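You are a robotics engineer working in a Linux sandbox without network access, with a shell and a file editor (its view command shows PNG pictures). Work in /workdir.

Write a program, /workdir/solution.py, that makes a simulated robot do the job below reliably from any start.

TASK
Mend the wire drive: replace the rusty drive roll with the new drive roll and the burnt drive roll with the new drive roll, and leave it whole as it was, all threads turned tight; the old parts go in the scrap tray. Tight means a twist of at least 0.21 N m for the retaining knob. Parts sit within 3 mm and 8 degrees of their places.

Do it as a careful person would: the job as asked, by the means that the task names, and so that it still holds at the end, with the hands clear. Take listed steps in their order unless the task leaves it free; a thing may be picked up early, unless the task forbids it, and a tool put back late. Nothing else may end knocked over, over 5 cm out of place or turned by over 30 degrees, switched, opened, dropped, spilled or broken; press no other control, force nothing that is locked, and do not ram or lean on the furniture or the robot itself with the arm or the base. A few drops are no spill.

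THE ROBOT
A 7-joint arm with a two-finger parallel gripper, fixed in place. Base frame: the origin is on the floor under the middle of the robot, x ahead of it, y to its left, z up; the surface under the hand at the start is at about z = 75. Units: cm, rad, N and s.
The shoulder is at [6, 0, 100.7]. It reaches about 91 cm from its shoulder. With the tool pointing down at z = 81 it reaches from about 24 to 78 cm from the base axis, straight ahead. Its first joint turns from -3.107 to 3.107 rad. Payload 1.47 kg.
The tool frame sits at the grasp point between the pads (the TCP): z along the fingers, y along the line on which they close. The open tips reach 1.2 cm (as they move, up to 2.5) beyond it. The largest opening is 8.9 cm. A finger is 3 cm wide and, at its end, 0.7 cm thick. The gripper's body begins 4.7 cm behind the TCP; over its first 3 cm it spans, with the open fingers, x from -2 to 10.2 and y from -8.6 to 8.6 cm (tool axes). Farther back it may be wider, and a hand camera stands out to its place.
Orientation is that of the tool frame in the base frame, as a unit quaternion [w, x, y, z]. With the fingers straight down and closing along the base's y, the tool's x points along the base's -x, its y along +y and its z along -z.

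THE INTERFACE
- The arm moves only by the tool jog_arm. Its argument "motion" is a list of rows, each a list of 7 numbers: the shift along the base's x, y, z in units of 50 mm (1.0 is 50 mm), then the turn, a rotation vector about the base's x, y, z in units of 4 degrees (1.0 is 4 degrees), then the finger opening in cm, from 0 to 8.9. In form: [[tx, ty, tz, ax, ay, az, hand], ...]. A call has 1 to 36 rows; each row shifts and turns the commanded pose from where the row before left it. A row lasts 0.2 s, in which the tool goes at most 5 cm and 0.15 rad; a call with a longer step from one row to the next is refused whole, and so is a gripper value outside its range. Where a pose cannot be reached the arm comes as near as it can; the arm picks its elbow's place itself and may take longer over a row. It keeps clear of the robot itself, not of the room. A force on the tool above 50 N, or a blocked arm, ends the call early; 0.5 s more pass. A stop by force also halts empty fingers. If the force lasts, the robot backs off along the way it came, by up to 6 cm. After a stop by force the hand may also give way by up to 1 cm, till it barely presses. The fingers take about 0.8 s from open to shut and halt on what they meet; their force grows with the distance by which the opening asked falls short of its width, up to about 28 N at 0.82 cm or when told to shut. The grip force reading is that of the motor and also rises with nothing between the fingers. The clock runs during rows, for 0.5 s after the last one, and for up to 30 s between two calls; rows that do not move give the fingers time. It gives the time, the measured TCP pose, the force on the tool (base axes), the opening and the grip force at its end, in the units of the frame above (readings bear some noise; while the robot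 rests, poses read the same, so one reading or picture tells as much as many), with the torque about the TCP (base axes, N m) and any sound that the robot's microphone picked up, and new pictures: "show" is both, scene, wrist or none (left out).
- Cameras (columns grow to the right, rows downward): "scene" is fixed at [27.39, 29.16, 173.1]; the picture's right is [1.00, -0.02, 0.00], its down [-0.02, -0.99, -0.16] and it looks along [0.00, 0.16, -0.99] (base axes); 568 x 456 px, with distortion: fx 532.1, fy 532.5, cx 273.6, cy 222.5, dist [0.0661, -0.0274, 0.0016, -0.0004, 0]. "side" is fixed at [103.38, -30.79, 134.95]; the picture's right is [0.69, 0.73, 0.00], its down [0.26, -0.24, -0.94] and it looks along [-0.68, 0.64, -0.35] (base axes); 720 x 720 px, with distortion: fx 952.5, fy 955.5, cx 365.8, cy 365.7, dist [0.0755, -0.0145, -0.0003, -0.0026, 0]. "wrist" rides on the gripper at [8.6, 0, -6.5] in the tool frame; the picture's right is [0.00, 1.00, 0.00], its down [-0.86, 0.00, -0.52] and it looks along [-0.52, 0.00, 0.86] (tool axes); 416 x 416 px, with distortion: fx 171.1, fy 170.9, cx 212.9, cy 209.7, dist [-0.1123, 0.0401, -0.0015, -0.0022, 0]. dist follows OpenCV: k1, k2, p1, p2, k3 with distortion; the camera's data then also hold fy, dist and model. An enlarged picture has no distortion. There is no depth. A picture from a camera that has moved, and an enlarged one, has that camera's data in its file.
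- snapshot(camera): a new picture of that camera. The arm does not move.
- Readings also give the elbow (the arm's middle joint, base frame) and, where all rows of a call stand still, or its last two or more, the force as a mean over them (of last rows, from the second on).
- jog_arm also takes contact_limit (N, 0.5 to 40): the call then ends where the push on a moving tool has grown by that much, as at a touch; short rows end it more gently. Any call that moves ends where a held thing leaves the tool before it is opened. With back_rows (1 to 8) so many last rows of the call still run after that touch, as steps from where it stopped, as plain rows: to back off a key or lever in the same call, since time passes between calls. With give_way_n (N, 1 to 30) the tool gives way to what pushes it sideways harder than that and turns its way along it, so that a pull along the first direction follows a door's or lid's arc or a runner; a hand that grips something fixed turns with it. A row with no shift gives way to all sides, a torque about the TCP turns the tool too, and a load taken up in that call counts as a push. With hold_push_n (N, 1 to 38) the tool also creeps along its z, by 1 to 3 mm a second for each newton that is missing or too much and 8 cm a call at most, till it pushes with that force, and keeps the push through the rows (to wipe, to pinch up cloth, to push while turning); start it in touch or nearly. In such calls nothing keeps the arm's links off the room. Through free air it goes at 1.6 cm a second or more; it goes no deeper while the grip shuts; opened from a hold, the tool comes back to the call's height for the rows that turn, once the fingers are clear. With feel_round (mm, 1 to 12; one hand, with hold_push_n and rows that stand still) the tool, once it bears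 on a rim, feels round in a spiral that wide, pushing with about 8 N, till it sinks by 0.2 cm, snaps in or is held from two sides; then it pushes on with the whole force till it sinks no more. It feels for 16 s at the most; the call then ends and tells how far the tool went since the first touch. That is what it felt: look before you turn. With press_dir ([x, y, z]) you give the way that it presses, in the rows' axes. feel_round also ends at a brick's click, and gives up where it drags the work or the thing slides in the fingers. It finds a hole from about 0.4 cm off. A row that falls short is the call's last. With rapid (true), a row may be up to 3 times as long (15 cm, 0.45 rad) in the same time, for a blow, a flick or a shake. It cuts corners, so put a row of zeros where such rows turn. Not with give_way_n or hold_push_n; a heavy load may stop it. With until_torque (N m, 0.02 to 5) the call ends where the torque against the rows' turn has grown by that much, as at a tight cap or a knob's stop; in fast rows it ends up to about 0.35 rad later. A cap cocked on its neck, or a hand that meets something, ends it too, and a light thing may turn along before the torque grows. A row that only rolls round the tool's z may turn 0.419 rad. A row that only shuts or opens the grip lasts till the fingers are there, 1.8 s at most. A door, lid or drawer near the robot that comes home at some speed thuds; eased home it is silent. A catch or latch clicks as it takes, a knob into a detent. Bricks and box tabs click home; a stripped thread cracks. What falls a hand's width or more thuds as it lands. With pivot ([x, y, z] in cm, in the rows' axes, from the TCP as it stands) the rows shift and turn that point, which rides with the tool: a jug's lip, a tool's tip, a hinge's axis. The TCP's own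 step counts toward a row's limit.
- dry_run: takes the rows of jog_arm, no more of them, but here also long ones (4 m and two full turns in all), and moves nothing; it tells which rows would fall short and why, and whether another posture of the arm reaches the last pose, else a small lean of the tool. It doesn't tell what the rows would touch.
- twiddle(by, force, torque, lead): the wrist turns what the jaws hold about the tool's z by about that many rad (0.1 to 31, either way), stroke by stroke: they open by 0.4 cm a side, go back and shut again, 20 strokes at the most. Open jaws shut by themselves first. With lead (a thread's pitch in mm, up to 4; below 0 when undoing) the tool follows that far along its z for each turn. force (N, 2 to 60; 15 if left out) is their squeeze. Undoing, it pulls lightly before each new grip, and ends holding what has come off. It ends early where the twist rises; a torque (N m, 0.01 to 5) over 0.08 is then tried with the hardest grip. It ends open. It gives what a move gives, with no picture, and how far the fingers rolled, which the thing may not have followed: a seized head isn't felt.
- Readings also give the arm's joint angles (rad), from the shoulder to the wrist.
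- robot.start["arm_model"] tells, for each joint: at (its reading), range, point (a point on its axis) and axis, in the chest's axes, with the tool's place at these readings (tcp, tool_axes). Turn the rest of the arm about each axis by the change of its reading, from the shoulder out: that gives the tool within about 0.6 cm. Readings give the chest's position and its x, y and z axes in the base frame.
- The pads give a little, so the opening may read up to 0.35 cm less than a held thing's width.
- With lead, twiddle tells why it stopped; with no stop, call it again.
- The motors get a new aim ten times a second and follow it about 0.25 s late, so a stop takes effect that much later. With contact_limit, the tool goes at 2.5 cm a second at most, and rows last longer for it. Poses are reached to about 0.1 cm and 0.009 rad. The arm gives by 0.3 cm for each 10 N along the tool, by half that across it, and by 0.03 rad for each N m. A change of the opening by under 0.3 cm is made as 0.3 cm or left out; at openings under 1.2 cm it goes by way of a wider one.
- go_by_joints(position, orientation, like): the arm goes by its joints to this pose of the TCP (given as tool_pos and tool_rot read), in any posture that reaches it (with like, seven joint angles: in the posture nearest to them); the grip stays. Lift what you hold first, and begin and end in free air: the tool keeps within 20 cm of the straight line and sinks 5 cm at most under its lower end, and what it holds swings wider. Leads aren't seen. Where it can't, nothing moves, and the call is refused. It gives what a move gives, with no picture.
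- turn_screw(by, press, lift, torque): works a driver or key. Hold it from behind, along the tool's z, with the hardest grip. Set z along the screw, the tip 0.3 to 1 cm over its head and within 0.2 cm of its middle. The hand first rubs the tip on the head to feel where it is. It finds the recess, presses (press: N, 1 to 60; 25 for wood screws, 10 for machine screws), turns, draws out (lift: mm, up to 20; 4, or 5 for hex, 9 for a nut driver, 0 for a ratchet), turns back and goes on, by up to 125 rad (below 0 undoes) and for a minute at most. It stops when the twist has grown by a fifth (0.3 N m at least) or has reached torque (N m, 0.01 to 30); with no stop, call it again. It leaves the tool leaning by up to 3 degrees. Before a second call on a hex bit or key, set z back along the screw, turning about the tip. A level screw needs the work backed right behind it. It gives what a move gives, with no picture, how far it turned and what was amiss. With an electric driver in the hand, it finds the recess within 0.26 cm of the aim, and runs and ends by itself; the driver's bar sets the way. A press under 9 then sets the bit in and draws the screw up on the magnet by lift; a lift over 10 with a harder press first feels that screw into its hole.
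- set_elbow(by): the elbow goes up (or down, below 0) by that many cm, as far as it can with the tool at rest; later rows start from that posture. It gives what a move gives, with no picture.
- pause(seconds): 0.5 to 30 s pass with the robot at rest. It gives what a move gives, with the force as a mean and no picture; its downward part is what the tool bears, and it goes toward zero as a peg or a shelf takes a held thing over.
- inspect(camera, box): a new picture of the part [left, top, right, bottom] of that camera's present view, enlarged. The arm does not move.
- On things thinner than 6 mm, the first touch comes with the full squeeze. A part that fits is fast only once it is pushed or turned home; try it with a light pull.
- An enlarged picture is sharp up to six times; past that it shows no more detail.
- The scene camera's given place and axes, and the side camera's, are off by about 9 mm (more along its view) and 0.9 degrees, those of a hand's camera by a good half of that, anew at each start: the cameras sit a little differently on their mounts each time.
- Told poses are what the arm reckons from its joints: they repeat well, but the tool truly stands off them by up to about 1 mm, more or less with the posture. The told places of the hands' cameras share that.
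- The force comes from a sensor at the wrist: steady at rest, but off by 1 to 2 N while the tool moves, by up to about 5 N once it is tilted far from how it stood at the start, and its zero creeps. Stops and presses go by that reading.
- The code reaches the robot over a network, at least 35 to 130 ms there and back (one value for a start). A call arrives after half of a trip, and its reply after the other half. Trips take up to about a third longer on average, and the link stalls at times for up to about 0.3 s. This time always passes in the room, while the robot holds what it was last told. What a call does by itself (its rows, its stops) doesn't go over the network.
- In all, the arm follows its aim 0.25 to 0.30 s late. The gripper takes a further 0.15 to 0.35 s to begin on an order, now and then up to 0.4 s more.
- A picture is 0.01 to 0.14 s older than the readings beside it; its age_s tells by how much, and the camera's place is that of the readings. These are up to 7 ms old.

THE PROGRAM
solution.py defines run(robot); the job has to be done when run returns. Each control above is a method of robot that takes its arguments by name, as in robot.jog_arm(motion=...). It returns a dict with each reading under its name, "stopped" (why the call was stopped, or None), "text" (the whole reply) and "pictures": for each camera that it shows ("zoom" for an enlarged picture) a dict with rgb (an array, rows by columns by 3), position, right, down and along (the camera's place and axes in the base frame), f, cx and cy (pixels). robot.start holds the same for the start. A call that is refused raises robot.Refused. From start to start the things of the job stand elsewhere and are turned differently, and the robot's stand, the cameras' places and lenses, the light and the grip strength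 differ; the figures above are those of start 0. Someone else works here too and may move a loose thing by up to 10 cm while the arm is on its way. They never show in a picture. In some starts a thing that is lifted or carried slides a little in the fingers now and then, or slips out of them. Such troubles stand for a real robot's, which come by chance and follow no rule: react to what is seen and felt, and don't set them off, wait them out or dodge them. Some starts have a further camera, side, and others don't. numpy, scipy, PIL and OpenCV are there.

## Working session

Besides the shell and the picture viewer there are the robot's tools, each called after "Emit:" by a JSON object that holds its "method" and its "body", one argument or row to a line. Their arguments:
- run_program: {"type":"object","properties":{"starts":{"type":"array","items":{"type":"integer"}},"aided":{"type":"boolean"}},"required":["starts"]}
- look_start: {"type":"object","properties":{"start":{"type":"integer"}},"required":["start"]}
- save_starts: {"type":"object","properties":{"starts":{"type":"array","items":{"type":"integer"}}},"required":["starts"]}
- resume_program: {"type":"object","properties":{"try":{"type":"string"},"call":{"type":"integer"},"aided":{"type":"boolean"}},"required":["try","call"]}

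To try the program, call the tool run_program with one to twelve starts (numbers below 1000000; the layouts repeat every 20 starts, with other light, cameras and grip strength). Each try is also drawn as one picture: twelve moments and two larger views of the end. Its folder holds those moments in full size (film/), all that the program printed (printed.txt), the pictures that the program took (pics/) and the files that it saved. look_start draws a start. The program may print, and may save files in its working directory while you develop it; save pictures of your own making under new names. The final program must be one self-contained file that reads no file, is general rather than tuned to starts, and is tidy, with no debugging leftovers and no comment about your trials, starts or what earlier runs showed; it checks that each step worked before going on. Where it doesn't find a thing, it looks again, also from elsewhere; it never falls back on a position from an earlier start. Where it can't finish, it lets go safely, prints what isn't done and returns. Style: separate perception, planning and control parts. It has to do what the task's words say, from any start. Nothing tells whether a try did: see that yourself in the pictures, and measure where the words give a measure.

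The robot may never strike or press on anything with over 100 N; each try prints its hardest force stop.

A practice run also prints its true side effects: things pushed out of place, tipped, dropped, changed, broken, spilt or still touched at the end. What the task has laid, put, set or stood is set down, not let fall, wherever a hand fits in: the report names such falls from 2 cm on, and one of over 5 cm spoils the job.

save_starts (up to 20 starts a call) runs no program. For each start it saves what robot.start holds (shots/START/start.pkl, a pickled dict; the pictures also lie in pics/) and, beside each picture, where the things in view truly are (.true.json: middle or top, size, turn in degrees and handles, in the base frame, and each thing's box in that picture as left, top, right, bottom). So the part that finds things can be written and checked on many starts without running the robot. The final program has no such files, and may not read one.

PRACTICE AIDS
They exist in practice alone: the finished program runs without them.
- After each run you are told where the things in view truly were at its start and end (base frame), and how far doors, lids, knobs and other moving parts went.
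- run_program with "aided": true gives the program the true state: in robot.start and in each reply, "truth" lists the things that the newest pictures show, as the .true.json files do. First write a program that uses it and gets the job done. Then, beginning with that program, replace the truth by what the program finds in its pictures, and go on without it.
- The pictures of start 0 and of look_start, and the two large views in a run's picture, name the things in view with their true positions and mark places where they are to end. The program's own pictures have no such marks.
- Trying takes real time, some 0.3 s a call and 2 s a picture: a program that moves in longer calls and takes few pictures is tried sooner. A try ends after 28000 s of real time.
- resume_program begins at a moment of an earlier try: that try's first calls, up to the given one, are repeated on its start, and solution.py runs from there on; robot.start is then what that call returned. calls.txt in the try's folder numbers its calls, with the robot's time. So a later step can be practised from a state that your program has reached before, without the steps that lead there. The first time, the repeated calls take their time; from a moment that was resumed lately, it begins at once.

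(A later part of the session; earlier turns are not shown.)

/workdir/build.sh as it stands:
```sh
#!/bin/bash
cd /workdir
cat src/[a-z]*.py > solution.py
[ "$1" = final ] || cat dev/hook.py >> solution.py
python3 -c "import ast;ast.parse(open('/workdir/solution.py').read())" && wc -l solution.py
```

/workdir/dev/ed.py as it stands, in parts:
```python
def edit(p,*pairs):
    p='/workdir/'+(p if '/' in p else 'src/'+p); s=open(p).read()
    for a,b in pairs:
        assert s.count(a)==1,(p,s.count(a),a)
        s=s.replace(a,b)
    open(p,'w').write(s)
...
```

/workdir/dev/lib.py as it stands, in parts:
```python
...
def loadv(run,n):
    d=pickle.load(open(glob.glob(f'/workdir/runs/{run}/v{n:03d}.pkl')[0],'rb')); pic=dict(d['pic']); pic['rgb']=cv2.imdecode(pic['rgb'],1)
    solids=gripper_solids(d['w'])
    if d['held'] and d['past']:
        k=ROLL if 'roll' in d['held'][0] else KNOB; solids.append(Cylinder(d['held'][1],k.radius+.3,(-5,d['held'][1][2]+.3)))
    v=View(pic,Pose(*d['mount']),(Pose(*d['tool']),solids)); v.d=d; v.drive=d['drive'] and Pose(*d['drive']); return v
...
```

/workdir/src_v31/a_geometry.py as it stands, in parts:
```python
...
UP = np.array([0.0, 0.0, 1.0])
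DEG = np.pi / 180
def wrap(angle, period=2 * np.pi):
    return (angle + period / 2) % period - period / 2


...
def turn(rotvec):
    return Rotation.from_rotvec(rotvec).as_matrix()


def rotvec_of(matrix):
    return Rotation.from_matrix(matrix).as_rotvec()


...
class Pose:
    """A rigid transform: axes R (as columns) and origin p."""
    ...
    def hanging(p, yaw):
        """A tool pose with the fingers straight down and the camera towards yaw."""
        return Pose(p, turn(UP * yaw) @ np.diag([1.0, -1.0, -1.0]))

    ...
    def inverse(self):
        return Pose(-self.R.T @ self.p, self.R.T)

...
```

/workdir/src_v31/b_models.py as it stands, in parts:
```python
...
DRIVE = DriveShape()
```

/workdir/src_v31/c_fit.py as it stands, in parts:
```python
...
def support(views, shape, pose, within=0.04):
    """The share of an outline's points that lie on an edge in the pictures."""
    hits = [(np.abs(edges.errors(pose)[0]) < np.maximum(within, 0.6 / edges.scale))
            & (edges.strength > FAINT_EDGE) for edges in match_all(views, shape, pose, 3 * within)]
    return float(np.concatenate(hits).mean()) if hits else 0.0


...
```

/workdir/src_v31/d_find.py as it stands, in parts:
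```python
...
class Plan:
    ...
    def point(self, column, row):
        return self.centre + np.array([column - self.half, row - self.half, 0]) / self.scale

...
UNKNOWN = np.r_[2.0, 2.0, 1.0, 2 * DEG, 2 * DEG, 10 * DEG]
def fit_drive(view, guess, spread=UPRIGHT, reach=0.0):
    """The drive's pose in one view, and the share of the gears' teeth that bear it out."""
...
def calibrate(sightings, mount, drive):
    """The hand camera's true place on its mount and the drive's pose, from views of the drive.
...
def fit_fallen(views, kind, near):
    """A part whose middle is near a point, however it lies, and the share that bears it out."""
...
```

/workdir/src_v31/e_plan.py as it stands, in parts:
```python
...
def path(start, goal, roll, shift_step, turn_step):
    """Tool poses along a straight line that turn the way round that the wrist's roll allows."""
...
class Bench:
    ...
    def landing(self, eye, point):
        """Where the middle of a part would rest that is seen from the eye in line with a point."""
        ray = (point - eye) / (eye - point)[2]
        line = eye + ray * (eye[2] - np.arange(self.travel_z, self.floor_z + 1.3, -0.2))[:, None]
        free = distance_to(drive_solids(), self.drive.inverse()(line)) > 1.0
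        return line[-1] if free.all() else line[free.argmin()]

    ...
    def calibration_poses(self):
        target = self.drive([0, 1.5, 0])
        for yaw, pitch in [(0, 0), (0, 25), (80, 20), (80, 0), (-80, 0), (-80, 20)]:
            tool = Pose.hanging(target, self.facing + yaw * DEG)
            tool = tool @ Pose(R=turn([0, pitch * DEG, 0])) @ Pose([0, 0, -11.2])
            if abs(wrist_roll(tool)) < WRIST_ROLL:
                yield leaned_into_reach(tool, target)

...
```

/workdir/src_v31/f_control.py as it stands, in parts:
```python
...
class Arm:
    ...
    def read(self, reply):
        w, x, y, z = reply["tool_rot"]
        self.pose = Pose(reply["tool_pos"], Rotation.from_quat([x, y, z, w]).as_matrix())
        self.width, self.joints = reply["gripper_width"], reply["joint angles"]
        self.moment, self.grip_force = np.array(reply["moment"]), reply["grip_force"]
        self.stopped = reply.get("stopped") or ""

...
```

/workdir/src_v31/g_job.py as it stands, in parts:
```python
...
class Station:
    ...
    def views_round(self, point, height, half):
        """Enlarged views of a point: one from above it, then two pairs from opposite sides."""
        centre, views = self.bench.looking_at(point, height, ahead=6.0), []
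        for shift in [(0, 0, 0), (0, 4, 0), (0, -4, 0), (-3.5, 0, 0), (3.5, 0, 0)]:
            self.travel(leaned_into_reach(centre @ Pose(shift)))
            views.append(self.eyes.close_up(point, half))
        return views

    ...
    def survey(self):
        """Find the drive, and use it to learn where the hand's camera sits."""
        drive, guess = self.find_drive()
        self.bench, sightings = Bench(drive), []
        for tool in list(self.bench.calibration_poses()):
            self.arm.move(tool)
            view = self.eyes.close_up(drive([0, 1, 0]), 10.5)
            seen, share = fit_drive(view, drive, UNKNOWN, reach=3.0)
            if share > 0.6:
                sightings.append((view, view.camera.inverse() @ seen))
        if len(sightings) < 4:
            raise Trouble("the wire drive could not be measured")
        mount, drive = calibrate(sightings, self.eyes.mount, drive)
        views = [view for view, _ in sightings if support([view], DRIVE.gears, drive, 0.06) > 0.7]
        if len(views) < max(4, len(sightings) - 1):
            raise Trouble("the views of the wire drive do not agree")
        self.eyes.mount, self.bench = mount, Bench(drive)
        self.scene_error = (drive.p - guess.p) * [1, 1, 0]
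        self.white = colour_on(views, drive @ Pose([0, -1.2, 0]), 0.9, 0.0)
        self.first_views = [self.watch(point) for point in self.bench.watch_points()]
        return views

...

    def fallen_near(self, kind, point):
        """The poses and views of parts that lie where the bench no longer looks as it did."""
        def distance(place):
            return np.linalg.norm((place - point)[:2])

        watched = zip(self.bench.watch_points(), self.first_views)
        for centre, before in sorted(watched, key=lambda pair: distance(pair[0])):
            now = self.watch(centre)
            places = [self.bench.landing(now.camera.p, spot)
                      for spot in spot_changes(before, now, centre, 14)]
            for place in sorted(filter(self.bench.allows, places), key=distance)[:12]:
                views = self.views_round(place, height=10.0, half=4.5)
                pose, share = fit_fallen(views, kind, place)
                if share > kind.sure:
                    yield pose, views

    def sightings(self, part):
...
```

```bash
cd /workdir && grep -v "   arm\|      text" runs/032_start39/log.txt | awk '/slipped/{f=1} f' | sed -n 71,100p | cut -c1-190; echo; grep -v "      text" runs/032_start52/log.txt | grep -v "   arm" | head -100 | cut -c1-170
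```

```text
1615.7    fallen? drive roll v230 [31.98, 62.88, 81.66]
1615.7    fit_fallen v234 [33.92 65.34 81.82 y-46.6 t87.7] 0.38 10.9s
1635.4    fallen? drive roll v235 [35.83, 63.75, 82.86]
1635.4    fit_fallen v239 [33.89 65.46 81.83 y-3.5 t85.4] 0.37 11.0s
1661.8    fallen? drive roll v240 [41.52, 69.48, 76.46]
1661.8    fit_fallen v244 [41.12 71.35 76.93 y59.7 t84.2] 0.42 10.7s
1682.2    fallen? drive roll v245 [41.34, 62.55, 76.46]
1682.2    fit_fallen v249 [43.86 63.22 75.35 y90.5 t1.9] 0.92 10.7s
1682.2    roll_state v249 burnt[0.86 0.91 1.23] 0.0s
1708.0    fallen? drive roll v250 [44.0, 68.59, 76.46]
1708.0    fit_fallen v254 [43.77 68.77 75.33 y40.8 t2.8] 0.91 10.1s
1708.0    roll_state v254 rusty[1.36 0.94 0.7 ] 0.0s
1727.5    fallen? drive roll v255 [44.18, 63.08, 76.46]
1727.5    fit_fallen v259 [43.85 63.20 75.32 y-29.4 t2.6] 0.94 10.6s
1727.5    roll_state v259 burnt[0.86 0.91 1.24] 0.0s
1748.5    fallen? drive roll v260 [46.31, 61.13, 76.46]
1748.5    fit_fallen v264 [43.88 63.26 75.34 y30.7 t1.2] 0.95 10.2s
1748.5    roll_state v264 burnt[0.86 0.91 1.23] 0.0s
1763.9    spot_rounds v265 0.83@(12.3,70.6,76.4) 0.30@(18.1,65.4,76.4) 0.29@(19.2,66.9,76.4) 0.1s
1763.9    spot_rounds v265 0.43@(12.8,71.5,81.4) 0.36@(6.0,66.9,81.4) 0.30@(17.1,64.1,81.4) 0.1s
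1763.9    fit_standing v266 [13.13 71.82 79.76 y38.1 t23.8] 0.34 1.0s
1763.9    fit_standing v267 [12.37 70.63 75.04 y-15.1 t0.1] 1.00 0.0s
1763.9    roll_state v267 new[1.01 1.   0.98] 0.0s
1763.9 > pick new drive roll
1774.6    raised_points v272 2610 2.5s
1774.6    plan_grasp v272 [12.54 70.27 77.77 y115.0 t0.0] held [0.40 0.00 2.73 y130.1 t0.0] room 0.49 0.7s
1789.0    fit_part v273 [12.37 70.67 75.00 y-15.1 t0.0] 1.00 0.0s
1797.2 > line_up new drive roll 4.2 0.0 3.2
1808.9    fit_drive v274 [26.48 62.34 80.78 y-0.3 t0.2] 1.00 0.1s
1808.9    fit_held v275 [0.44 -0.04 2.78 y129.9 t0.3] 0.97 0.1s

   0.0 > survey
   0.0    spot_drive v0 [44.17 20.87 80.80 y-44.0 t0.0] 0.76 0.1s
   5.0    fit_drive v1 [45.09 22.13 82.12 y-45.5 t0.4] 0.99 0.6s
   7.7    fit_drive v2 [45.07 22.19 82.13 y-45.5 t0.3] 0.99 0.4s
  10.1    fit_drive v3 [44.64 21.69 82.10 y-45.6 t0.3] 1.00 0.4s
  14.8    fit_drive v4 [45.15 21.39 82.11 y-45.6 t0.2] 0.99 0.4s
  17.1    fit_drive v5 [44.83 21.83 82.17 y-45.5 t0.2] 1.00 0.3s
  23.1    fit_drive v6 [45.52 22.01 82.20 y-45.5 t0.4] 0.99 0.3s
  25.2    fit_drive v7 [45.07 22.26 82.14 y-45.6 t0.4] 0.99 0.4s
  25.2    calibrate v7 [ 0.49 -0.59  1.42][45.16 21.87 80.62 y-46.9 t0.1] 0.2s
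  40.9 > look_at_tray
  40.9    spot_tray v12 [66.72 19.10 74.82 y158.0 t0.0] 0.26 0.3s
  40.9    spot_tray v13 [59.39 11.88 74.82 y138.0 t0.0] 0.77 0.1s
  40.9 > take_off_knob retaining knob -4.2
  43.0    fit_drive v14 [45.20 21.75 80.65 y-47.0 t0.2] 1.00 0.1s
  43.0    fit_part v15 [42.35 24.82 82.09 y-47.0 t0.1] 0.92 0.0s
  43.0    fit_part v15 [42.35 24.82 82.09 y-47.0 t0.1] 0.93 0.0s
  43.0    fit_part v15 [42.34 24.81 82.47 y-47.0 t0.2] 0.13 0.0s
  43.0    fit_part v15 [42.33 24.82 83.11 y-47.0 t0.1] 0.03 0.0s
  43.0    fit_part v15 [42.33 24.85 83.37 y-47.0 t0.9] 0.20 0.0s
  43.0    fit_part v15 [42.33 24.83 83.51 y-47.0 t0.2] 0.05 0.0s
  44.8    fit_drive v16 [45.22 21.76 80.66 y-46.9 t0.2] 0.99 0.1s
  50.1    fit_drive v17 [45.07 21.74 80.71 y-47.0 t0.2] 1.00 0.1s
 232.2 > park retaining knob 
 232.2    plan_setting_down v17 [49.00 25.45 83.70 y60.0 t0.1] part [49.02 25.42 80.50 y-30.1 t0.0] room 0.24 0.1s
 232.2    plan_setting_down v17 [49.00 25.45 83.70 y60.0 t0.1] part [49.02 25.42 80.50 y-30.1 t0.0] room 0.24 0.1s
 239.7    fit_drive v18 [45.10 21.97 80.73 y-47.0 t0.2] 1.00 0.1s
 239.7    fit_held v19 [0.00 -0.00 3.26 y88.3 t0.5] 0.72 0.9s
 239.7    plan_setting_down v19 [49.07 25.62 83.78 y70.0 t0.5] part [49.05 25.64 80.51 y-18.3 t0.0] room 0.33 0.1s
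 239.7 > lower retaining knob 
 258.8 > scrap_roll rusty drive roll -4.2
 260.7    fit_drive v20 [45.23 21.78 80.67 y-46.9 t0.2] 1.00 0.1s
 266.6    fit_drive v21 [45.07 21.73 80.69 y-47.0 t0.2] 1.00 0.1s
 278.7 > look_at_tray
 284.8    spot_tray v22 [60.49 11.83 74.89 y132.0 t0.0] 0.95 0.1s
 284.8    fit_held v23 [0.38 0.01 3.10 y90.9 t0.5] 0.90 0.1s
 284.8    plan_setting_down v23 [62.31 13.88 78.39 y-20.0 t0.5] part [62.65 13.77 75.29 y-110.9 t0.0] room 0.70 0.1s
 284.8 > lower rusty drive roll 
 304.5 > look_at_tray
 313.6    spot_tray v24 [60.51 11.93 74.89 y134.0 t0.0] 0.89 0.1s
 313.6 > find rusty drive roll
 315.3    spot_rounds v25 0.79@(62.7,13.5,76.3) 0.37@(65.6,14.4,76.3) 0.36@(63.9,16.2,76.3) 0.1s
 315.3    spot_rounds v25 0.48@(63.1,14.0,81.3) 0.39@(60.3,10.7,81.3) 0.26@(61.1,13.4,81.3) 0.1s
 315.3    fit_standing v26 [62.75 13.54 75.22 y8.6 t1.5] 0.92 0.0s
 315.3    roll_state v26 rusty[1.36 0.94 0.7 ] 0.0s
 315.3 > mount_roll new drive roll -4.2
 315.3 > find new drive roll
 315.3    spot_rounds v26 0.80@(24.9,30.4,76.3) 0.80@(34.9,37.1,76.3) 0.53@(15.6,46.0,76.3) 0.51@(42.7,24.9,76.3) 0.51@(18.7,42.9,76.3) 0.50@(9.1,52.4,76.3) 0.48@(35.4,46
 321.1    spot_rounds v27 0.80@(26.1,31.1,76.3) 0.37@(23.2,37.5,76.3) 0.37@(23.3,25.9,76.3) 0.1s
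 321.1    spot_rounds v27 0.40@(26.3,31.6,81.3) 0.39@(25.2,36.1,81.3) 0.38@(24.4,27.6,81.3) 0.1s
 321.1    fit_standing v28 [25.73 31.30 74.75 y6.7 t18.1] 0.98 0.1s
 321.1    roll_state v28 new[1.02 1.   0.98] 0.0s
 321.1 > pick new drive roll
 330.5    raised_points v33 530 2.6s
 330.5    plan_grasp v33 [26.69 30.34 77.60 y140.0 t18.1] held [0.40 0.00 3.13 y133.3 t0.0] room 0.29 0.2s
 345.5    fit_part v34 [25.67 31.45 74.77 y6.6 t18.6] 0.94 0.0s
 353.0 > line_up new drive roll -4.2 0.0 3.2
 365.1    fit_drive v35 [45.10 21.74 80.68 y-47.0 t0.2] 1.00 0.1s
 365.1    fit_held v36 [0.48 -0.02 3.08 y133.4 t0.2] 0.96 0.1s
 367.1    fit_drive v37 [45.11 21.73 80.67 y-46.9 t0.3] 1.00 0.1s
 367.1    fit_held v38 [0.49 0.01 3.09 y133.4 t0.1] 0.96 0.1s
 368.9    fit_drive v39 [45.09 21.75 80.67 y-47.0 t0.3] 1.00 0.1s
 385.3    fit_drive v40 [45.22 21.77 80.66 y-46.9 t0.3] 1.00 0.1s
 385.3    fit_part v41 [42.34 24.79 80.67 y-47.0 t0.4] 0.96 0.0s
 385.3    fit_part v41 [42.62 25.10 81.39 y-48.1 t9.1] 0.43 0.0s
 385.3    fit_part v41 [42.05 24.85 81.82 y-55.5 t11.1] 0.19 0.0s
 385.3 > mount_knob retaining knob -4.2
 385.3    fit_drive v42 [45.22 21.77 80.66 y-46.9 t0.3] 1.00 0.1s
 385.3    fit_part v43 [42.35 24.83 82.09 y-46.9 t0.3] 0.20 0.0s
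 385.3    fit_part v43 [42.34 24.84 82.36 y-46.9 t0.5] 0.07 0.0s
 385.3    fit_part v43 [42.34 24.85 82.62 y-46.9 t0.6] 0.07 0.0s
 385.3    fit_part v43 [42.34 24.84 82.96 y-46.9 t0.2] 0.07 0.0s
 385.3    fit_part v43 [42.34 24.84 83.39 y-46.9 t0.3] 0.22 0.0s
 385.3    fit_part v43 [42.34 24.84 83.39 y-46.9 t0.4] 0.22 0.0s
 385.3 > find retaining knob
 397.0    spot_rounds v49 0.59@(50.7,19.8,77.7) 0.55@(43.2,27.9,77.7) 0.50@(48.5,23.8,77.7) 0.1s
 397.0    spot_rounds v49 0.91@(45.3,21.9,82.7) 0.79@(49.0,25.3,82.7) 0.55@(50.9,21.8,82.7) 0.1s
 397.0    fit_standing v50 [48.89 25.22 80.20 y-8.0 t4.4] 0.08 0.1s
 397.0    fit_standing v51 [49.29 23.22 74.71 y0.1 t5.6] 0.18 0.1s
 397.0    fit_standing v52 [50.74 21.30 79.46 y2.8 t0.3] 1.00 0.1s
 397.0    is_black v52 False[1.39 1.36 1.3 ] 0.0s
 397.0    fit_standing v53 [45.21 21.72 79.61 y-2.7 t0.4] 0.30 0.1s
 397.0    fit_standing v54 [49.67 19.89 75.07 y2.1 t4.6] 0.22 0.1s
 397.0    fit_standing v55 [43.29 27.60 74.69 y-2.6 t5.5] 0.23 0.1s
 401.2    spot_changes v56 (v12) (40.3,24.7) (60.6,14.1) (42.9,19.6) (43.3,23.7) (37.4,24.4) (50.3,25.1) (43.4,15.7) (47.8,26.6) (47.8,12.4) (39.1,19.6) (53.1,19.2) (42.8
 410.4    fallen? retaining knob v57 [48.09, 26.32, 81.36]
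 410.4    fit_fallen v61 [48.95 25.30 80.50 y6.2 t3.7] 0.45 17.2s
 436.6    fallen? retaining knob v62 [50.13, 25.09, 81.36]
 436.6    fit_fallen v66 [49.02 25.41 80.54 y0.7 t4.3] 0.49 16.7s
 436.6    is_black v66 True[0.39 0.38 0.37] 0.0s
 436.6 > pick retaining knob
 436.6    plan_grasp v66 [49.22 25.55 83.73 y20.0 t4.3] held [-0.00 0.00 3.20 y19.3 t0.0] room 0.31 0.1s
 459.5    fit_part v67 [49.12 25.62 80.55 y-1.4 t2.3] 0.55 0.0s
 467.7 > line_up retaining knob -4.2 2.15 1.0500000000000003
 467.7 > park retaining knob 
 467.7    plan_setting_down v67 [37.19 25.36 83.07 y10.0 t4.3] part [37.27 25.28 79.82 y-11.2 t0.0] room 1.00 0.0s
 467.7    plan_setting_down v67 [37.19 25.36 83.07 y10.0 t4.3] part [37.27 25.28 79.82 y-11.2 t0.0] room 1.00 0.0s
 476.5    fit_drive v68 [45.08 21.61 80.69 y-46.9 t0.4] 1.00 0.1s
 476.5    fit_held v69 [0.19 -0.06 3.27 y20.8 t4.3] 0.72 1.0s
 476.5    plan_setting_down v69 [37.19 25.08 83.13 y-0.0 t4.3] part [37.13 25.12 79.85 y-20.8 t0.0] room 1.28 0.0s
```

```bash
cd /workdir && cat dev/lib.py; cat dev/t_v.py
```

```text
import sys,pickle,glob,json,time
for f in ['a_geometry','b_models','c_fit','d_find']: exec(compile(open(f'/workdir/src/{f}.py').read(),f'/workdir/src/{f}.py','exec'))
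def truth(s):
    seen={}
    for f in sorted(glob.glob(f'/workdir/shots/{s}/pics/*.true.json')):
        for t in json.load(open(f))['things']: seen[(t['name'],tuple(t.get('centre',t.get('top'))))]=t
    return list(seen.values())
def draw(view,shape,pose,im=None,col=(0,255,0),k=1):
    if im is None: im=cv2.resize(np.clip(view.rgb,0,255).astype(np.uint8)[:,:,::-1],None,fx=k,fy=k,interpolation=cv2.INTER_CUBIC).copy()
    for u in Edges(view,shape,pose).pixels: cv2.circle(im,tuple(int(a) for a in np.round(((u+.5)*k-.5)*8)),6,col,-1,cv2.LINE_AA,3)
    return im
def sheet(ims,cols,name='/workdir/pics/t.png',size=416):
    ims=[cv2.resize(i,(size,size),interpolation=cv2.INTER_AREA) for i in ims]; ims+=[np.zeros_like(ims[0])]*(-len(ims)%cols)
    cv2.imwrite(name,np.vstack([np.hstack(ims[i:i+cols]) for i in range(0,len(ims),cols)]))
for f in ['e_plan','f_control','g_job']: exec(compile(open(f'/workdir/src/{f}.py').read(),f'/workdir/src/{f}.py','exec'))
def loadv(run,n):
    d=pickle.load(open(glob.glob(f'/workdir/runs/{run}/v{n:03d}.pkl')[0],'rb')); pic=dict(d['pic']); pic['rgb']=cv2.imdecode(pic['rgb'],1)
    solids=gripper_solids(d['w'])
    if d['held'] and d['past']:
        k=ROLL if 'roll' in d['held'][0] else KNOB; solids.append(Cylinder(d['held'][1],k.radius+.3,(-5,d['held'][1][2]+.3)))
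    v=View(pic,Pose(*d['mount']),(Pose(*d['tool']),solids)); v.d=d; v.drive=d['drive'] and Pose(*d['drive']); return v
def img(v,k=1): return cv2.resize(np.clip(v.rgb,0,255).astype(np.uint8)[:,:,::-1],None,fx=k,fy=k,interpolation=cv2.INTER_CUBIC).copy()
def dots(v,pts,im,k=1,lo=74,hi=87):
    for p,u in zip(pts,v.project(pts)):
        c=cv2.applyColorMap(np.uint8([[np.clip((p[2]-lo)/(hi-lo),0,1)*255]]),cv2.COLORMAP_JET)[0,0]
        cv2.circle(im,tuple(int(a) for a in (u+.5)*k),1,tuple(int(a) for a in c),-1)
    return im
def topview(pts,c,half=14,px=30,lo=74,hi=87):
    im=np.zeros((2*half*px,2*half*px,3),np.uint8)+30
    for p in pts[np.argsort(pts[:,2])]:
        col=cv2.applyColorMap(np.uint8([[np.clip((p[2]-lo)/(hi-lo),0,1)*255]]),cv2.COLORMAP_JET)[0,0]
        cv2.circle(im,(int((p[0]-c[0]+half)*px),int((c[1]+half-p[1])*px)),3,tuple(int(a) for a in col),-1)
    cv2.circle(im,(half*px,half*px),2*px,(255,255,255),1)
    return im
exec(open('/workdir/dev/lib.py').read())
ims=[]
for a in sys.argv[1:]:
    r,n=a.split(':'); ims.append(img(loadv(r,int(n))))
sheet(ims,min(4,len(ims)))
```

```bash
cd /workdir && for d in runs/03[012]_* runs/02[0-9]_*; do [ -f $d/log.txt ] && echo "$(basename $d) $(grep -m1 calibrate $d/log.txt | cut -c20-90) n=$(awk '/calibrate/{exit} /fit_drive/{n++} END{print n}' $d/log.txt)"; done | sort -t t -k3 -n | awk '{k=$1; sub(/.*start/,"",k); if(!(k in s)){s[k]=1; print}}'
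```

```text
020_start0  v7 [0.06 0.56 0.83][26.62 52.30 80.76 y0.4 t0.2] 0.2s n=7
021_start1  v7 [ 0.14  0.31 -0.93][26.47 62.30 80.74 y0.1 t0.0] 0.2s n=7
021_start2  v7 [-0.43 -0.13  0.99][21.54 57.32 80.76 y0.3 t0.2] 0.2s n=7
021_start3  v7 [-0.03 -0.19 -0.31][26.51 57.29 80.74 y-0.4 t0.2] 0.2s n=7
021_start4  v7 [ 0.28 -0.13  0.52][31.48 52.31 80.72 y0.5 t0.2] 0.2s n=7
021_start5  v7 [-0.48  0.05  0.8 ][31.61 57.33 80.80 y0.5 t0.1] 0.2s n=7
021_start6  v7 [-0.36 -0.05 -0.22][41.64 18.35 80.68 y-45.6 t0.2] 0.2s n=7
021_start7  v7 [ 0.1  -0.63  0.81][31.41 47.33 80.70 y0.3 t0.1] 0.2s n=7
021_start8  v7 [-0.27 -0.02 -0.1 ][16.52 52.22 80.62 y-0.3 t0.3] 0.2s n=7
020_start9  v7 [ 0.23  0.47 -0.04][31.43 52.20 80.88 y0.0 t0.3] 0.2s n=7
020_start10  v7 [-0.18 -0.01  0.15][21.38 52.28 80.77 y-0.8 t0.2] 0.2s n=7
024_start11  v7 [ 0.12 -0.01 -1.04][26.62 57.29 80.77 y0.2 t0.2] 0.2s n=7
020_start12  v7 [ 0.32 -0.28  0.72][45.02 21.73 80.77 y-45.0 t0.3] 0.2s n=7
024_start13  v9 [-0.62  0.31  1.38][26.55 57.26 80.75 y0.4 t0.2] 0.2s n=8
024_start14  v7 [-0.09  0.24  0.55][31.60 52.25 80.87 y-0.4 t0.1] 0.2s n=7
024_start15  v7 [-0.14  0.72 -0.34][16.48 57.32 80.76 y-0.1 t0.2] 0.2s n=7
024_start16  v7 [-0.08 -0.18 -0.9 ][31.45 47.24 80.72 y-0.2 t0.2] 0.2s n=7
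024_start17  v9 [-0.13  0.22 -0.49][31.49 52.28 80.73 y-0.3 t0.2] 0.2s n=8
026_start18  v7 [-0.27  0.14  0.37][31.47 52.34 80.75 y0.1 t0.2] 0.2s n=7
026_start19  v7 [0.14 0.21 0.02][26.55 62.28 80.77 y-0.1 t0.3] 0.2s n=7
028_start22  v7 [ 0.43 -0.41  1.44][21.57 57.36 80.74 y-0.2 t0.1] 0.2s n=7
028_start24  v7 [-0.05  0.06 -0.69][31.58 52.24 80.82 y0.2 t0.3] 0.2s n=7
028_start25  v7 [-0.14  0.4  -0.09][31.48 57.36 80.71 y-0.2 t0.1] 0.2s n=7
030_start26  v7 [0.32 0.22 0.58][41.55 18.26 80.75 y-45.0 t0.1] 0.2s n=7
027_start27  v7 [ 0.42  0.1  -0.22][31.50 47.29 80.63 y0.0 t0.2] 0.2s n=7
028_start28  v7 [0.09 0.53 0.63][16.53 52.28 80.75 y-0.5 t0.2] 0.2s n=7
030_start33  v7 [-0.13  0.32  0.8 ][26.38 57.33 80.68 y0.4 t0.2] 0.2s n=7
032_start39  v7 [ 0.19 -0.67  0.14][26.46 62.31 80.77 y-0.2 t0.3] 0.2s n=7
032_start40  v7 [-0.24 -0.27  0.54][26.46 52.30 80.74 y-0.1 t0.1] 0.2s n=7
032_start41  v7 [0.12 0.49 0.75][26.49 62.24 80.80 y-0.6 t0.2] 0.2s n=7
032_start42  v7 [ 0.21  0.05 -0.7 ][21.62 57.33 80.75 y-0.1 t0.0] 0.2s n=7
032_start43  v7 [-0.15 -0.34  0.35][26.53 57.33 80.75 y-0.5 t0.2] 0.2s n=7
032_start44  v7 [ 0.21 -0.14  0.32][31.53 52.30 80.72 y-0.1 t0.2] 0.2s n=7
032_start45  v7 [ 0.23 -0.18  0.94][31.47 57.29 80.79 y0.6 t0.3] 0.2s n=7
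032_start46  v7 [ 0.24 -0.25 -0.11][41.67 18.36 80.69 y-45.7 t0.0] 0.2s n=7
027_start47  v7 [ 0.78 -0.34 -0.85][31.45 47.31 80.80 y-0.3 t0.2] 0.2s n=7
032_start48  v7 [-0.34 -0.09 -0.37][16.53 52.34 80.75 y0.2 t0.2] 0.2s n=7
032_start49  v7 [ 0.24 -0.08 -0.34][31.57 52.15 80.83 y-0.4 t0.3] 0.2s n=7
032_start50  v7 [-0.22  0.05  0.07][21.50 52.35 80.77 y0.2 t0.1] 0.2s n=7
032_start52  v7 [ 0.49 -0.59  1.42][45.16 21.87 80.62 y-46.9 t0.1] 0.2s n=7
```

```bash
cd /workdir && cat > dev/t_cal.py <<'EOF'
exec(open('/workdir/dev/lib.py').read())
run=sys.argv[1]
def load(ns,drive):
    out=[]
    for n in ns:
        v=loadv(run,n); v.camera=v.told
        seen,share=fit_drive(v,drive,UNKNOWN,reach=3.0)
        out.append((v,v.camera.inverse()@seen)); print(n,seen.p.round(2),round(seen.yaw/DEG,2),round(share,2), Pose(*v.d['tool']).p.round(1), round(Pose(*v.d['tool']).yaw/DEG), round(Pose(*v.d['tool']).tilt/DEG))
    return out
d0=loadv(run,2).drive
S=load(range(2,8),d0)
def show(tag,S):
    m,d=calibrate(S,Pose(),d0)
    print(tag,'mount',m.p.round(2),(rotvec_of(m.R)/DEG).round(2),'drive',d.p.round(2),round(d.yaw/DEG,2))
    return m,d
m,d=show('all',S)
for v,s in S:
    e=d.inverse()@v.told@m@s; print('   resid',e.p.round(3),(rotvec_of(e.R)/DEG).round(2))
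for i in range(6): show('-%d'%i,S[:i]+S[i+1:])
W=load(range(8,13),d)
show('wide',S+W)
EOF
python3 dev/t_cal.py 032_start52
```

```text
2 [45.07 22.19 82.13] -45.54 0.99 [46.2 23.2 93.2] 45 0
3 [44.64 21.69 82.1 ] -45.62 1.0 [42.8 19.9 92.2] 45 25
4 [45.15 21.39 82.11] -45.59 0.99 [48.4 20.  92.6] 124 20
5 [44.83 21.83 82.17] -45.52 1.0 [46.2 23.1 93.3] 124 0
6 [45.52 22.01 82.2 ] -45.52 0.99 [46.2 23.1 93.4] -36 0
7 [45.07 22.26 82.14] -45.59 0.99 [43.  25.4 92.7] -35 20
all mount [ 0.49 -0.59  1.42] [ 0.15 -0.67  1.2 ] drive [45.16 21.87 80.62] -46.92
   resid [-0.031 -0.017 -0.041] [ 0.06 -0.23  0.  ]
   resid [ 0.028 -0.012 -0.   ] [-0.03  0.49  0.04]
   resid [ 0.001  0.006 -0.009] [-0.3  -0.05  0.02]
   resid [-0.011 -0.001  0.005] [ 0.37 -0.02  0.03]
   resid [-0.011  0.024  0.039] [-0.28 -0.12  0.02]
   resid [ 0.028 -0.013 -0.001] [0.25 0.07 0.02]
-0 mount [ 0.46 -0.58  1.43] [ 0.18 -0.58  1.07] drive [45.16 21.86 80.62] -46.76
-1 mount [ 0.52 -0.57  1.39] [ 0.15 -0.74  1.17] drive [45.16 21.88 80.65] -46.91
-2 mount [ 0.53 -0.59  1.43] [ 0.14 -0.77  1.24] drive [45.15 21.87 80.61] -46.99
-3 mount [ 0.48 -0.6   1.41] [ 0.11 -0.67  1.62] drive [45.15 21.88 80.63] -47.33
-4 mount [ 0.41 -0.58  1.44] [ 0.17 -0.42  0.76] drive [45.16 21.85 80.59] -46.43
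-5 mount [ 0.5  -0.62  1.44] [ 0.13 -0.66  0.95] drive [45.16 21.88 80.59] -46.69
8 [44.96 22.05 82.27] -45.52 1.0 [31.3 32.2 92.8] 43 0
9 [46.88 20.14 80.84] -45.49 0.11 [34.9 12.4 92.8] 43 0
10 [45.21 22.29 82.15] -45.49 0.98 [54.6  7.4 92.8] 43 0
11 [45.03 22.23 82.25] -45.54 0.86 [49.5 26.  92.8] 43 0
12 [45.07 22.16 82.2 ] -45.53 1.0 [42.9 19.8 92.8] 43 0
wide mount [ 0.25 -0.64  1.36] [-0.02  0.2  -0.56] drive [45.19 21.84 80.7 ] -44.97
```

```bash
cd /workdir && cat > dev/t_cal2.py <<'EOF'
exec(open('/workdir/dev/lib.py').read())
import os
from multiprocessing import Pool
def one(run):
    try:
        n0=int([l for l in open(f'/workdir/runs/{run}/log.txt') if 'calibrate' in l][0].split(' v')[1].split()[0])
        def load(ns,drive):
            out=[]
            for n in ns:
                v=loadv(run,n); v.camera=v.told
                seen,share=fit_drive(v,drive,UNKNOWN,reach=3.0)
                if share>.6: out.append((v,v.camera.inverse()@seen))
            return out
        d0=loadv(run,n0).drive
        S=load(range(n0-5,n0+1),d0); m,d=calibrate(S,Pose(),d0)
        W=load([n0+1,n0+3],d); m2,d2=calibrate(S+W,Pose(),d0)
        res=[np.linalg.norm((v.camera@s).p-d2.p) for v,s in S+W]
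        sup=[support([v],DRIVE.gears,d2,0.06) for v,s in S+W]
        return '%s yaw %.2f -> %.2f z %.2f -> %.2f dmount %s res %s sup %s'%(run,wrap(d.yaw,np.pi/4)/DEG,wrap(d2.yaw,np.pi/4)/DEG,d.p[2],d2.p[2],(m2.p-m.p).round(2),np.round(res,2),np.round(sup,1))
    except Exception as e: return run+' '+repr(e)
runs=[os.path.basename(r) for r in sorted(glob.glob('/workdir/runs/032_*')+glob.glob('/workdir/runs/030_*'))]
with Pool(4) as p:
    for l in p.map(one,runs): print(l)
EOF
nproc; python3 dev/t_cal2.py
```

```text
2
030_start13 yaw 0.42 -> -0.04 z 80.75 -> 80.74 dmount [0.01 0.03 0.  ] res [0.04 0.03 0.02 0.02 0.05 0.01 0.03 0.03] sup [1.  1.  1.  1.  1.  1.  0.9 0.9]
030_start19 yaw 0.15 -> -0.05 z 80.77 -> 80.77 dmount [ 0.02  0.02 -0.  ] res [0.1  0.01 0.02 0.03 0.03 0.02 0.09 0.01] sup [1.  1.  1.  1.  1.  1.  0.9 0.9]
030_start2 yaw 0.22 -> 0.00 z 80.73 -> 80.73 dmount [ 0.    0.05 -0.01] res [0.04 0.02 0.02 0.03 0.02 0.01 0.07 0.02] sup [1.  1.  1.  1.  1.  1.  0.8 0.9]
030_start26 yaw -0.04 -> -0.08 z 80.75 -> 80.74 dmount [-0.04  0.05  0.  ] res [0.06 0.02 0.02 0.03 0.03 0.02 0.09 0.05] sup [1.  1.  1.  1.  1.  1.  0.8 0.8]
030_start3 yaw -0.36 -> -0.09 z 80.72 -> 80.72 dmount [-0.04  0.04 -0.01] res [0.05 0.02 0.01 0.05 0.02 0.02 0.05 0.05] sup [1.  1.  1.  1.  1.  1.  0.9 0.9]
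030_start33 yaw 0.38 -> 0.09 z 80.68 -> 80.67 dmount [-0.02  0.03  0.  ] res [0.01 0.01 0.04 0.03 0.02 0.01 0.06 0.05] sup [1.  1.  1.  1.  1.  1.  0.9 1. ]
030_start4 yaw 0.29 -> 0.02 z 80.72 -> 80.72 dmount [ 0.02  0.03 -0.01] res [0.05 0.02 0.02 0.03 0.03 0.01 0.09 0.02] sup [1.  1.  1.  1.  1.  1.  0.9 0.8]
030_start5 yaw 0.36 -> -0.06 z 80.79 -> 80.78 dmount [0.06 0.03 0.01] res [0.04 0.02 0.03 0.02 0.02 0.01 0.04 0.03] sup [1.  1.  1.  1.  1.  1.  0.9 0.9]
032_start39 yaw -0.24 -> -0.05 z 80.77 -> 80.76 dmount [-0.02  0.01  0.01] res [0.02 0.01 0.02 0.02 0.01 0.01 0.04 0.08] sup [1.  1.  1.  1.  1.  1.  1.  0.9]
032_start40 yaw -0.14 -> -0.06 z 80.74 -> 80.74 dmount [-0.04  0.05 -0.01] res [0.04 0.03 0.03 0.02 0.05 0.02 0.09 0.04] sup [1.  1.  1.  1.  1.  1.  0.9 0.9]
032_start41 yaw -0.55 -> -0.05 z 80.80 -> 80.79 dmount [-0.07  0.02  0.01] res [0.02 0.02 0.02 0.01 0.02 0.01 0.06 0.02] sup [1.  1.  1.  1.  1.  1.  0.8 0.9]
032_start42 yaw -0.13 -> -0.14 z 80.75 -> 80.76 dmount [-0.06  0.04 -0.01] res [0.02 0.02 0.03 0.04 0.04 0.02 0.13] sup [1.  1.  1.  1.  1.  1.  0.6]
032_start43 yaw -0.48 -> -0.07 z 80.75 -> 80.75 dmount [-0.08  0.05 -0.01] res [0.02 0.01 0.03 0.03 0.05 0.02 0.08 0.01] sup [1.  1.  1.  1.  1.  1.  0.9 0.9]
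032_start44 yaw -0.07 -> -0.04 z 80.72 -> 80.72 dmount [ 0.02  0.04 -0.01] res [0.04 0.02 0.02 0.04 0.01 0.01 0.05 0.02] sup [1.  1.  1.  1.  1.  1.  0.9 0.9]
032_start45 yaw 0.65 -> -0.05 z 80.79 -> 80.78 dmount [0.02 0.01 0.01] res [0.05 0.02 0.02 0.01 0.05 0.01 0.06 0.02] sup [1.  1.  1.  1.  1.  1.  0.9 0.9]
032_start46 yaw -0.70 -> -0.01 z 80.69 -> 80.69 dmount [-0.12  0.1  -0.04] res [0.04 0.08 0.03 0.04 0.05 0.06 0.11 0.03] sup [1.  1.  1.  1.  1.  1.  0.9 0.9]
032_start48 yaw 0.23 -> -0.02 z 80.75 -> 80.73 dmount [0.   0.02 0.01] res [0.05 0.01 0.01 0.01 0.03 0.02 0.05 0.05] sup [1.  1.  1.  1.  1.  1.  0.9 1. ]
032_start49 yaw -0.42 -> -0.09 z 80.83 -> 80.82 dmount [-0.07 -0.02  0.02] res [0.02 0.03 0.03 0.02 0.02 0.03 0.06 0.09] sup [1.  1.  1.  1.  1.  1.  1.  0.9]
032_start50 yaw 0.19 -> -0.02 z 80.77 -> 80.75 dmount [-0.03  0.    0.02] res [0.01 0.01 0.01 0.01 0.02 0.01 0.02 0.03] sup [1.  1.  1.  1.  1.  1.  0.9 0.9]
032_start52 yaw -1.92 -> 0.03 z 80.62 -> 80.64 dmount [-0.26 -0.11 -0.02] res [0.07 0.04 0.04 0.02 0.04 0.04 0.08 0.06] sup [1.  1.  1.  1.  1.  1.  0.9 1. ]
```

```bash
cd /workdir && cat > /tmp/e.py <<'EOF'
import sys; sys.path.insert(0,'/workdir/dev')
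from ed import *
edit('e_plan.py',
('''        target = self.drive([0, 1.5, 0])
        for yaw, pitch in [(0, 0), (0, 25), (80, 20), (80, 0), (-80, 0), (-80, 20)]:
            tool = Pose.hanging(target, self.facing + yaw * DEG)
            tool = tool @ Pose(R=turn([0, pitch * DEG, 0])) @ Pose([0, 0, -11.2])
''','''        """Tool poses over the drive that are turned, pitched and shifted against each other."""
        target = self.drive([0, 1.5, 0])
        for yaw, pitch, aside in [(0, 0, 0), (0, 25, 0), (80, 20, 0), (80, 0, 0), (-80, 0, 0),
                                  (-80, 20, 0), (0, 0, 14), (0, 0, -14)]:
            tool = Pose.hanging(target, self.facing + yaw * DEG)
            tool = tool @ Pose(R=turn([0, pitch * DEG, 0])) @ Pose([0, aside, -11.2])
'''))
edit('g_job.py',
('''        if len(sightings) < 4:
''','''        if len(sightings) < 5:
'''),
('''        views = [view for view, _ in sightings if support([view], DRIVE.gears, drive, 0.06) > 0.7]
        if len(views) < max(4, len(sightings) - 1):
''','''        views = [view for view, seen in sightings
                 if np.linalg.norm(view.camera(seen.p) - drive.p) < 0.25]
        if len(views) < len(sightings) - 1:
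'''),
('''    def fallen_near(self, kind, point):
        """The poses and views of parts that lie where the bench no longer looks as it did."""
        def distance(place):
            return np.linalg.norm((place - point)[:2])

        watched''','''    def landing_places(self, point):
        """The place under a point, then those where the bench no longer looks as it did."""
        def distance(place):
            return np.linalg.norm((place - point)[:2])

        yield self.bench.landing(point + 10 * UP, point)
        watched'''),
('''            for place in sorted(filter(self.bench.allows, places), key=distance)[:12]:
                views = self.views_round(place, height=10.0, half=4.5)
                pose, share = fit_fallen(views, kind, place)
                if share > kind.sure:
                    yield pose, views
''','''            yield from sorted(filter(self.bench.allows, places), key=distance)[:12]

    def fallen_near(self, kind, point):
        """The poses and views of parts that lie anyhow, after a fall from a point."""
        for place in self.landing_places(point):
            views = self.views_round(place, height=10.0, half=4.5)
            pose, share = fit_fallen(views, kind, place)
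            if share > kind.sure:
                yield pose, views
'''))
EOF
python3 /tmp/e.py && ./build.sh; grep -v "   arm\|      text" runs/032_start41/log.txt | awk '/slipped/{f=1} f' | head -24 | cut -c1-190; echo;  grep -v "   arm\|      text" runs/032_start46/log.txt | awk '/slipped/{f=1} f' | head -34 | cut -c1-190; echo; grep -v "   arm\|      text" runs/032_start48/log.txt | grep -B14 -A14 "no longer" | cut -c1-190
```

```text
2106 solution.py
the burnt drive roll slipped out of the fingers; trying again
 940.3 > scrap_roll burnt drive roll 4.2
 940.3 > look_at_tray
 942.7    spot_tray v72 [44.30 65.91 75.02 y178.0 t0.0] 0.84 0.1s
 942.7 > find burnt drive roll
 947.5    spot_changes v73 (v12) (32.3,60.4) (17.0,57.4) (22.5,62.7) (29.8,62.1) (17.2,60.7) (15.0,55.7) (19.8,56.9) 0.1s
 956.9    fallen? drive roll v74 [31.3, 61.6, 81.72]
 956.9    fit_fallen v78 [30.76 62.25 81.57 y-0.5 t18.8] 0.78 11.9s
 956.9    roll_state v78 burnt[0.84 0.9  1.25] 0.0s
 956.9 > pick burnt drive roll
 956.9    plan_grasp v78 [30.18 62.01 84.66 y0.9 t7.0] held [0.88 -0.00 3.03 y0.5 t24.0] room 1.34 0.4s
 976.4    fit_part v79 [30.72 62.24 81.53 y-0.8 t19.3] 0.81 0.0s
 984.4 > look_at_tray
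 992.0    spot_tray v80 [44.11 66.25 75.02 y178.0 t0.0] 0.74 0.1s
 992.0    fit_held v81 [0.88 -0.03 3.01 y0.9 t24.4] 0.89 0.1s
 992.0    plan_setting_down v81 [44.23 62.97 78.53 y-50.0 t24.4] part [44.01 63.36 75.42 y-50.9 t0.0] room 0.23 0.2s
 992.0 > lower burnt drive roll 
1015.1 > look_at_tray
1025.7    spot_tray v82 [44.19 65.97 75.02 y178.0 t0.0] 0.75 0.2s
1025.7 > find burnt drive roll
1027.5    spot_rounds v83 0.83@(43.9,63.4,76.4) 0.64@(44.2,69.0,76.4) 0.34@(42.3,61.0,76.4) 0.1s
1027.5    spot_rounds v83 0.45@(43.7,63.7,81.4) 0.40@(43.8,68.0,81.4) 0.35@(46.8,58.1,81.4) 0.1s
1027.5    fit_standing v84 [43.94 63.43 75.43 y9.0 t0.3] 0.95 0.1s
1027.5    roll_state v84 burnt[0.84 0.9  1.25] 0.0s

the new drive roll slipped out of the fingers; trying again
 438.4 > mount_roll new drive roll -4.2
 440.5    fit_drive v43 [41.68 18.34 80.68 y-45.7 t0.1] 1.00 0.1s
 440.5    fit_part v44 [38.74 21.34 80.70 y-45.8 t0.2] 0.97 0.0s
 440.5    fit_part v44 [38.74 21.34 80.71 y-45.8 t0.2] 0.97 0.0s
 440.5    fit_part v44 [38.79 21.04 82.26 y-36.7 t13.4] 0.13 0.0s
 440.5 > mount_knob retaining knob -4.2
 440.5    fit_drive v45 [41.68 18.35 80.67 y-45.7 t0.1] 0.99 0.1s
 440.5    fit_part v46 [38.75 21.36 82.00 y-45.7 t0.2] 0.07 0.0s
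 440.5    fit_part v46 [38.75 21.35 82.38 y-45.7 t0.1] 0.18 0.0s
 440.5    fit_part v46 [38.74 21.35 82.70 y-45.7 t0.2] 0.15 0.0s
 440.5    fit_part v46 [38.75 21.36 82.86 y-45.7 t0.2] 0.12 0.0s
 440.5    fit_part v46 [38.74 21.35 83.17 y-45.7 t0.4] 0.08 0.0s
 440.5    fit_part v46 [38.75 21.35 83.61 y-45.7 t0.1] 0.05 0.0s
 440.5 > find retaining knob
 451.4    is_black v51 True[0.35 0.35 0.34] 0.0s
 451.4 > pick retaining knob
 451.4    plan_grasp v51 [45.62 22.15 83.72 y25.0 t0.0] held [0.00 0.00 3.20 y47.3 t0.0] room 0.29 0.1s
 457.1    fit_part v52 [45.67 22.21 80.56 y-21.4 t2.5] 0.58 0.0s
 465.9 > line_up retaining knob -4.2 2.15 1.0500000000000003
 472.1    fit_drive v53 [41.63 18.34 80.69 y-45.8 t0.1] 1.00 0.1s
 472.1    fit_held v54 [0.08 -0.01 3.30 y43.6 t0.2] 0.77 0.1s
 474.4    fit_drive v55 [41.62 18.36 80.71 y-45.8 t0.1] 1.00 0.1s
 474.4    fit_held v56 [0.09 -0.06 3.30 y40.4 t0.3] 0.79 0.1s
 476.5    fit_drive v57 [41.62 18.35 80.70 y-45.8 t0.1] 1.00 0.1s
 658.0    fit_drive v58 [41.71 18.32 80.70 y-45.6 t0.1] 0.99 0.1s
 658.0    fit_part v59 [38.78 21.33 82.15 y-45.6 t0.3] 0.88 0.0s
 658.0    fit_part v59 [38.78 21.33 82.15 y-45.6 t0.3] 0.90 0.0s
 658.0    fit_part v59 [38.76 21.32 82.47 y-45.6 t0.3] 0.15 0.0s
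 658.0    fit_part v59 [38.77 21.32 83.06 y-45.6 t0.2] 0.05 0.0s
 658.0    fit_part v59 [38.77 21.32 83.24 y-45.6 t0.3] 0.07 0.0s
 658.0    fit_part v59 [38.77 21.32 83.58 y-45.6 t0.2] 0.05 0.0s
 658.0 > take_off_knob retaining knob 4.2
 658.0    fit_drive v60 [41.71 18.32 80.69 y-45.6 t0.1] 0.99 0.1s

 321.6    spot_rounds v25 0.49@(33.7,59.5,81.4) 0.34@(34.7,54.9,81.4) 0.31@(33.1,54.9,81.4) 0.1s
 321.6    fit_standing v26 [33.87 58.91 75.47 y67.5 t3.2] 0.98 0.5s
 321.6    roll_state v26 rusty[1.36 0.95 0.7 ] 0.0s
 321.6 > mount_roll new drive roll -4.2
 321.6 > find new drive roll
 321.6    spot_rounds v26 0.81@(1.8,56.7,76.4) 0.80@(0.2,43.0,76.4) 0.54@(11.8,55.2,76.4) 0.49@(-7.6,64.2,76.4) 0.48@(-17.2,50.6,76.4) 0.48@(-11.7,74.0,76.4) 0.46@(-12.3,70.9,76.4) 0.46@(-14
 327.2    spot_rounds v27 0.83@(1.9,56.4,76.4) 0.32@(-6.0,54.4,76.4) 0.30@(7.0,56.3,76.4) 0.1s
 327.2    spot_rounds v27 0.44@(2.3,57.3,81.4) 0.36@(7.0,52.1,81.4) 0.35@(-4.0,55.4,81.4) 0.1s
 327.2    fit_standing v28 [1.92 56.32 74.96 y-4.6 t0.2] 1.00 0.1s
 327.2    roll_state v28 new[1.01 1.   0.99] 0.0s
 327.2 > pick new drive roll
 336.8    raised_points v33 2097 2.7s
 336.8    plan_grasp v33 [2.30 56.18 77.69 y160.0 t0.0] held [0.40 0.00 2.73 y164.6 t0.0] room 0.05 1.2s
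 351.4    fit_part v34 [1.95 56.31 74.96 y-3.3 t0.6] 0.00 0.1s
the new drive roll is no longer where it was; trying again
 355.8 > mount_roll new drive roll -4.2
 359.0    fit_drive v35 [16.51 52.34 80.75 y0.3 t0.1] 1.00 0.1s
 359.0    fit_part v36 [12.21 52.32 80.45 y0.1 t5.8] 0.24 0.0s
 359.0    fit_part v36 [12.30 51.99 81.03 y3.3 t12.0] 0.15 0.0s
 359.0    fit_part v36 [12.49 52.40 82.27 y5.3 t4.7] 0.15 0.0s
 359.0 > find new drive roll
 361.8    spot_rounds v37 0.33@(-6.1,54.3,76.4) 0.30@(8.4,52.7,76.4) 0.30@(9.3,58.1,76.4) 0.1s
 361.8    spot_rounds v37 0.36@(7.0,52.1,81.4) 0.36@(-4.5,55.8,81.4) 0.31@(6.9,53.8,81.4) 0.1s
 365.1    spot_changes v38 (v8) (2.9,63.8) (13.5,51.9) (2.0,56.4) 0.1s
 374.4    fallen? drive roll v39 [2.2, 56.32, 76.45]
 374.4    fit_fallen v43 [0.02 53.46 74.39 y-6.9 t88.1] 0.09 11.9s
 395.5    fallen? drive roll v44 [3.09, 64.12, 76.45]
 395.5    fit_fallen v48 [3.21 64.40 74.90 y54.3 t2.4] 0.87 11.2s
 395.5    roll_state v48 new[1.01 1.   0.98] 0.0s
```

```bash
cd /workdir && ./build.sh final && awk 'length>100{print FILENAME":"FNR": "length": "$0}' src/*.py; cat > dev/unused.py <<'EOF'
import ast,re,collections
src=open('/workdir/solution.py').read(); t=ast.parse(src)
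words=collections.Counter(re.findall(r'[A-Za-z_]\w*',src))
for n in ast.walk(t):
    if isinstance(n,(ast.FunctionDef,ast.ClassDef)) and words[n.name]<2: print('unused def',n.name)
    if isinstance(n,ast.Name) and isinstance(n.ctx,ast.Store) and words[n.id]<2: print('unused name',n.id)
    if isinstance(n,ast.Attribute) and isinstance(n.ctx,ast.Store):
        if not any(isinstance(m,ast.Attribute) and m.attr==n.attr and isinstance(m.ctx,ast.Load) for m in ast.walk(t)): print('unread attr',n.attr)
    if isinstance(n,ast.FunctionDef):
        loads={m.id for m in ast.walk(n) if isinstance(m,ast.Name) and isinstance(m.ctx,ast.Load)}
        for a in n.args.args:
            if a.arg not in loads and a.arg!='self': print('unused arg',n.name,a.arg)
        for m in ast.walk(n):
            if isinstance(m,ast.Name) and isinstance(m.ctx,ast.Store) and m.id not in loads and m.id!='_': print('unused local',n.name,m.id)
EOF
python3 dev/unused.py
```

```text
2038 solution.py
src/b_models.py:36: 101:     """A turned part made of drums. Its frame has its origin in the bottom face and z along its axis.
src/e_plan.py:107: 105:         return (np.abs(self.drive.inverse()(points)[..., :2] - DECK_MIDDLE) < DECK_HALF + margin).all(-1)
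src/e_plan.py:208: 104:     """The tool pose with a point between the pads, shift towards the camera and depth from the tips."""
src/e_plan.py:338: 101:         return min(gaps + [5.5]) - 0.3 * (index > 1) + 0.01 * np.linalg.norm(spots[index] - SHOULDER)
src/f_control.py:53: 102:         return np.linalg.norm(goal.p - self.pose.p) < shift and angle_between(self.pose, goal) < angle
src/g_job.py:226: 102:         """A roll's state is told by its face's colour; one on its edge is the one that is missing."""
src/g_job.py:452: 101:         """Lower a held part on its shaft, feeling for the way if it catches. Tells if it is down."""
unused def __matmul__
unused def __call__
unused def __add__
unused def __len__
```

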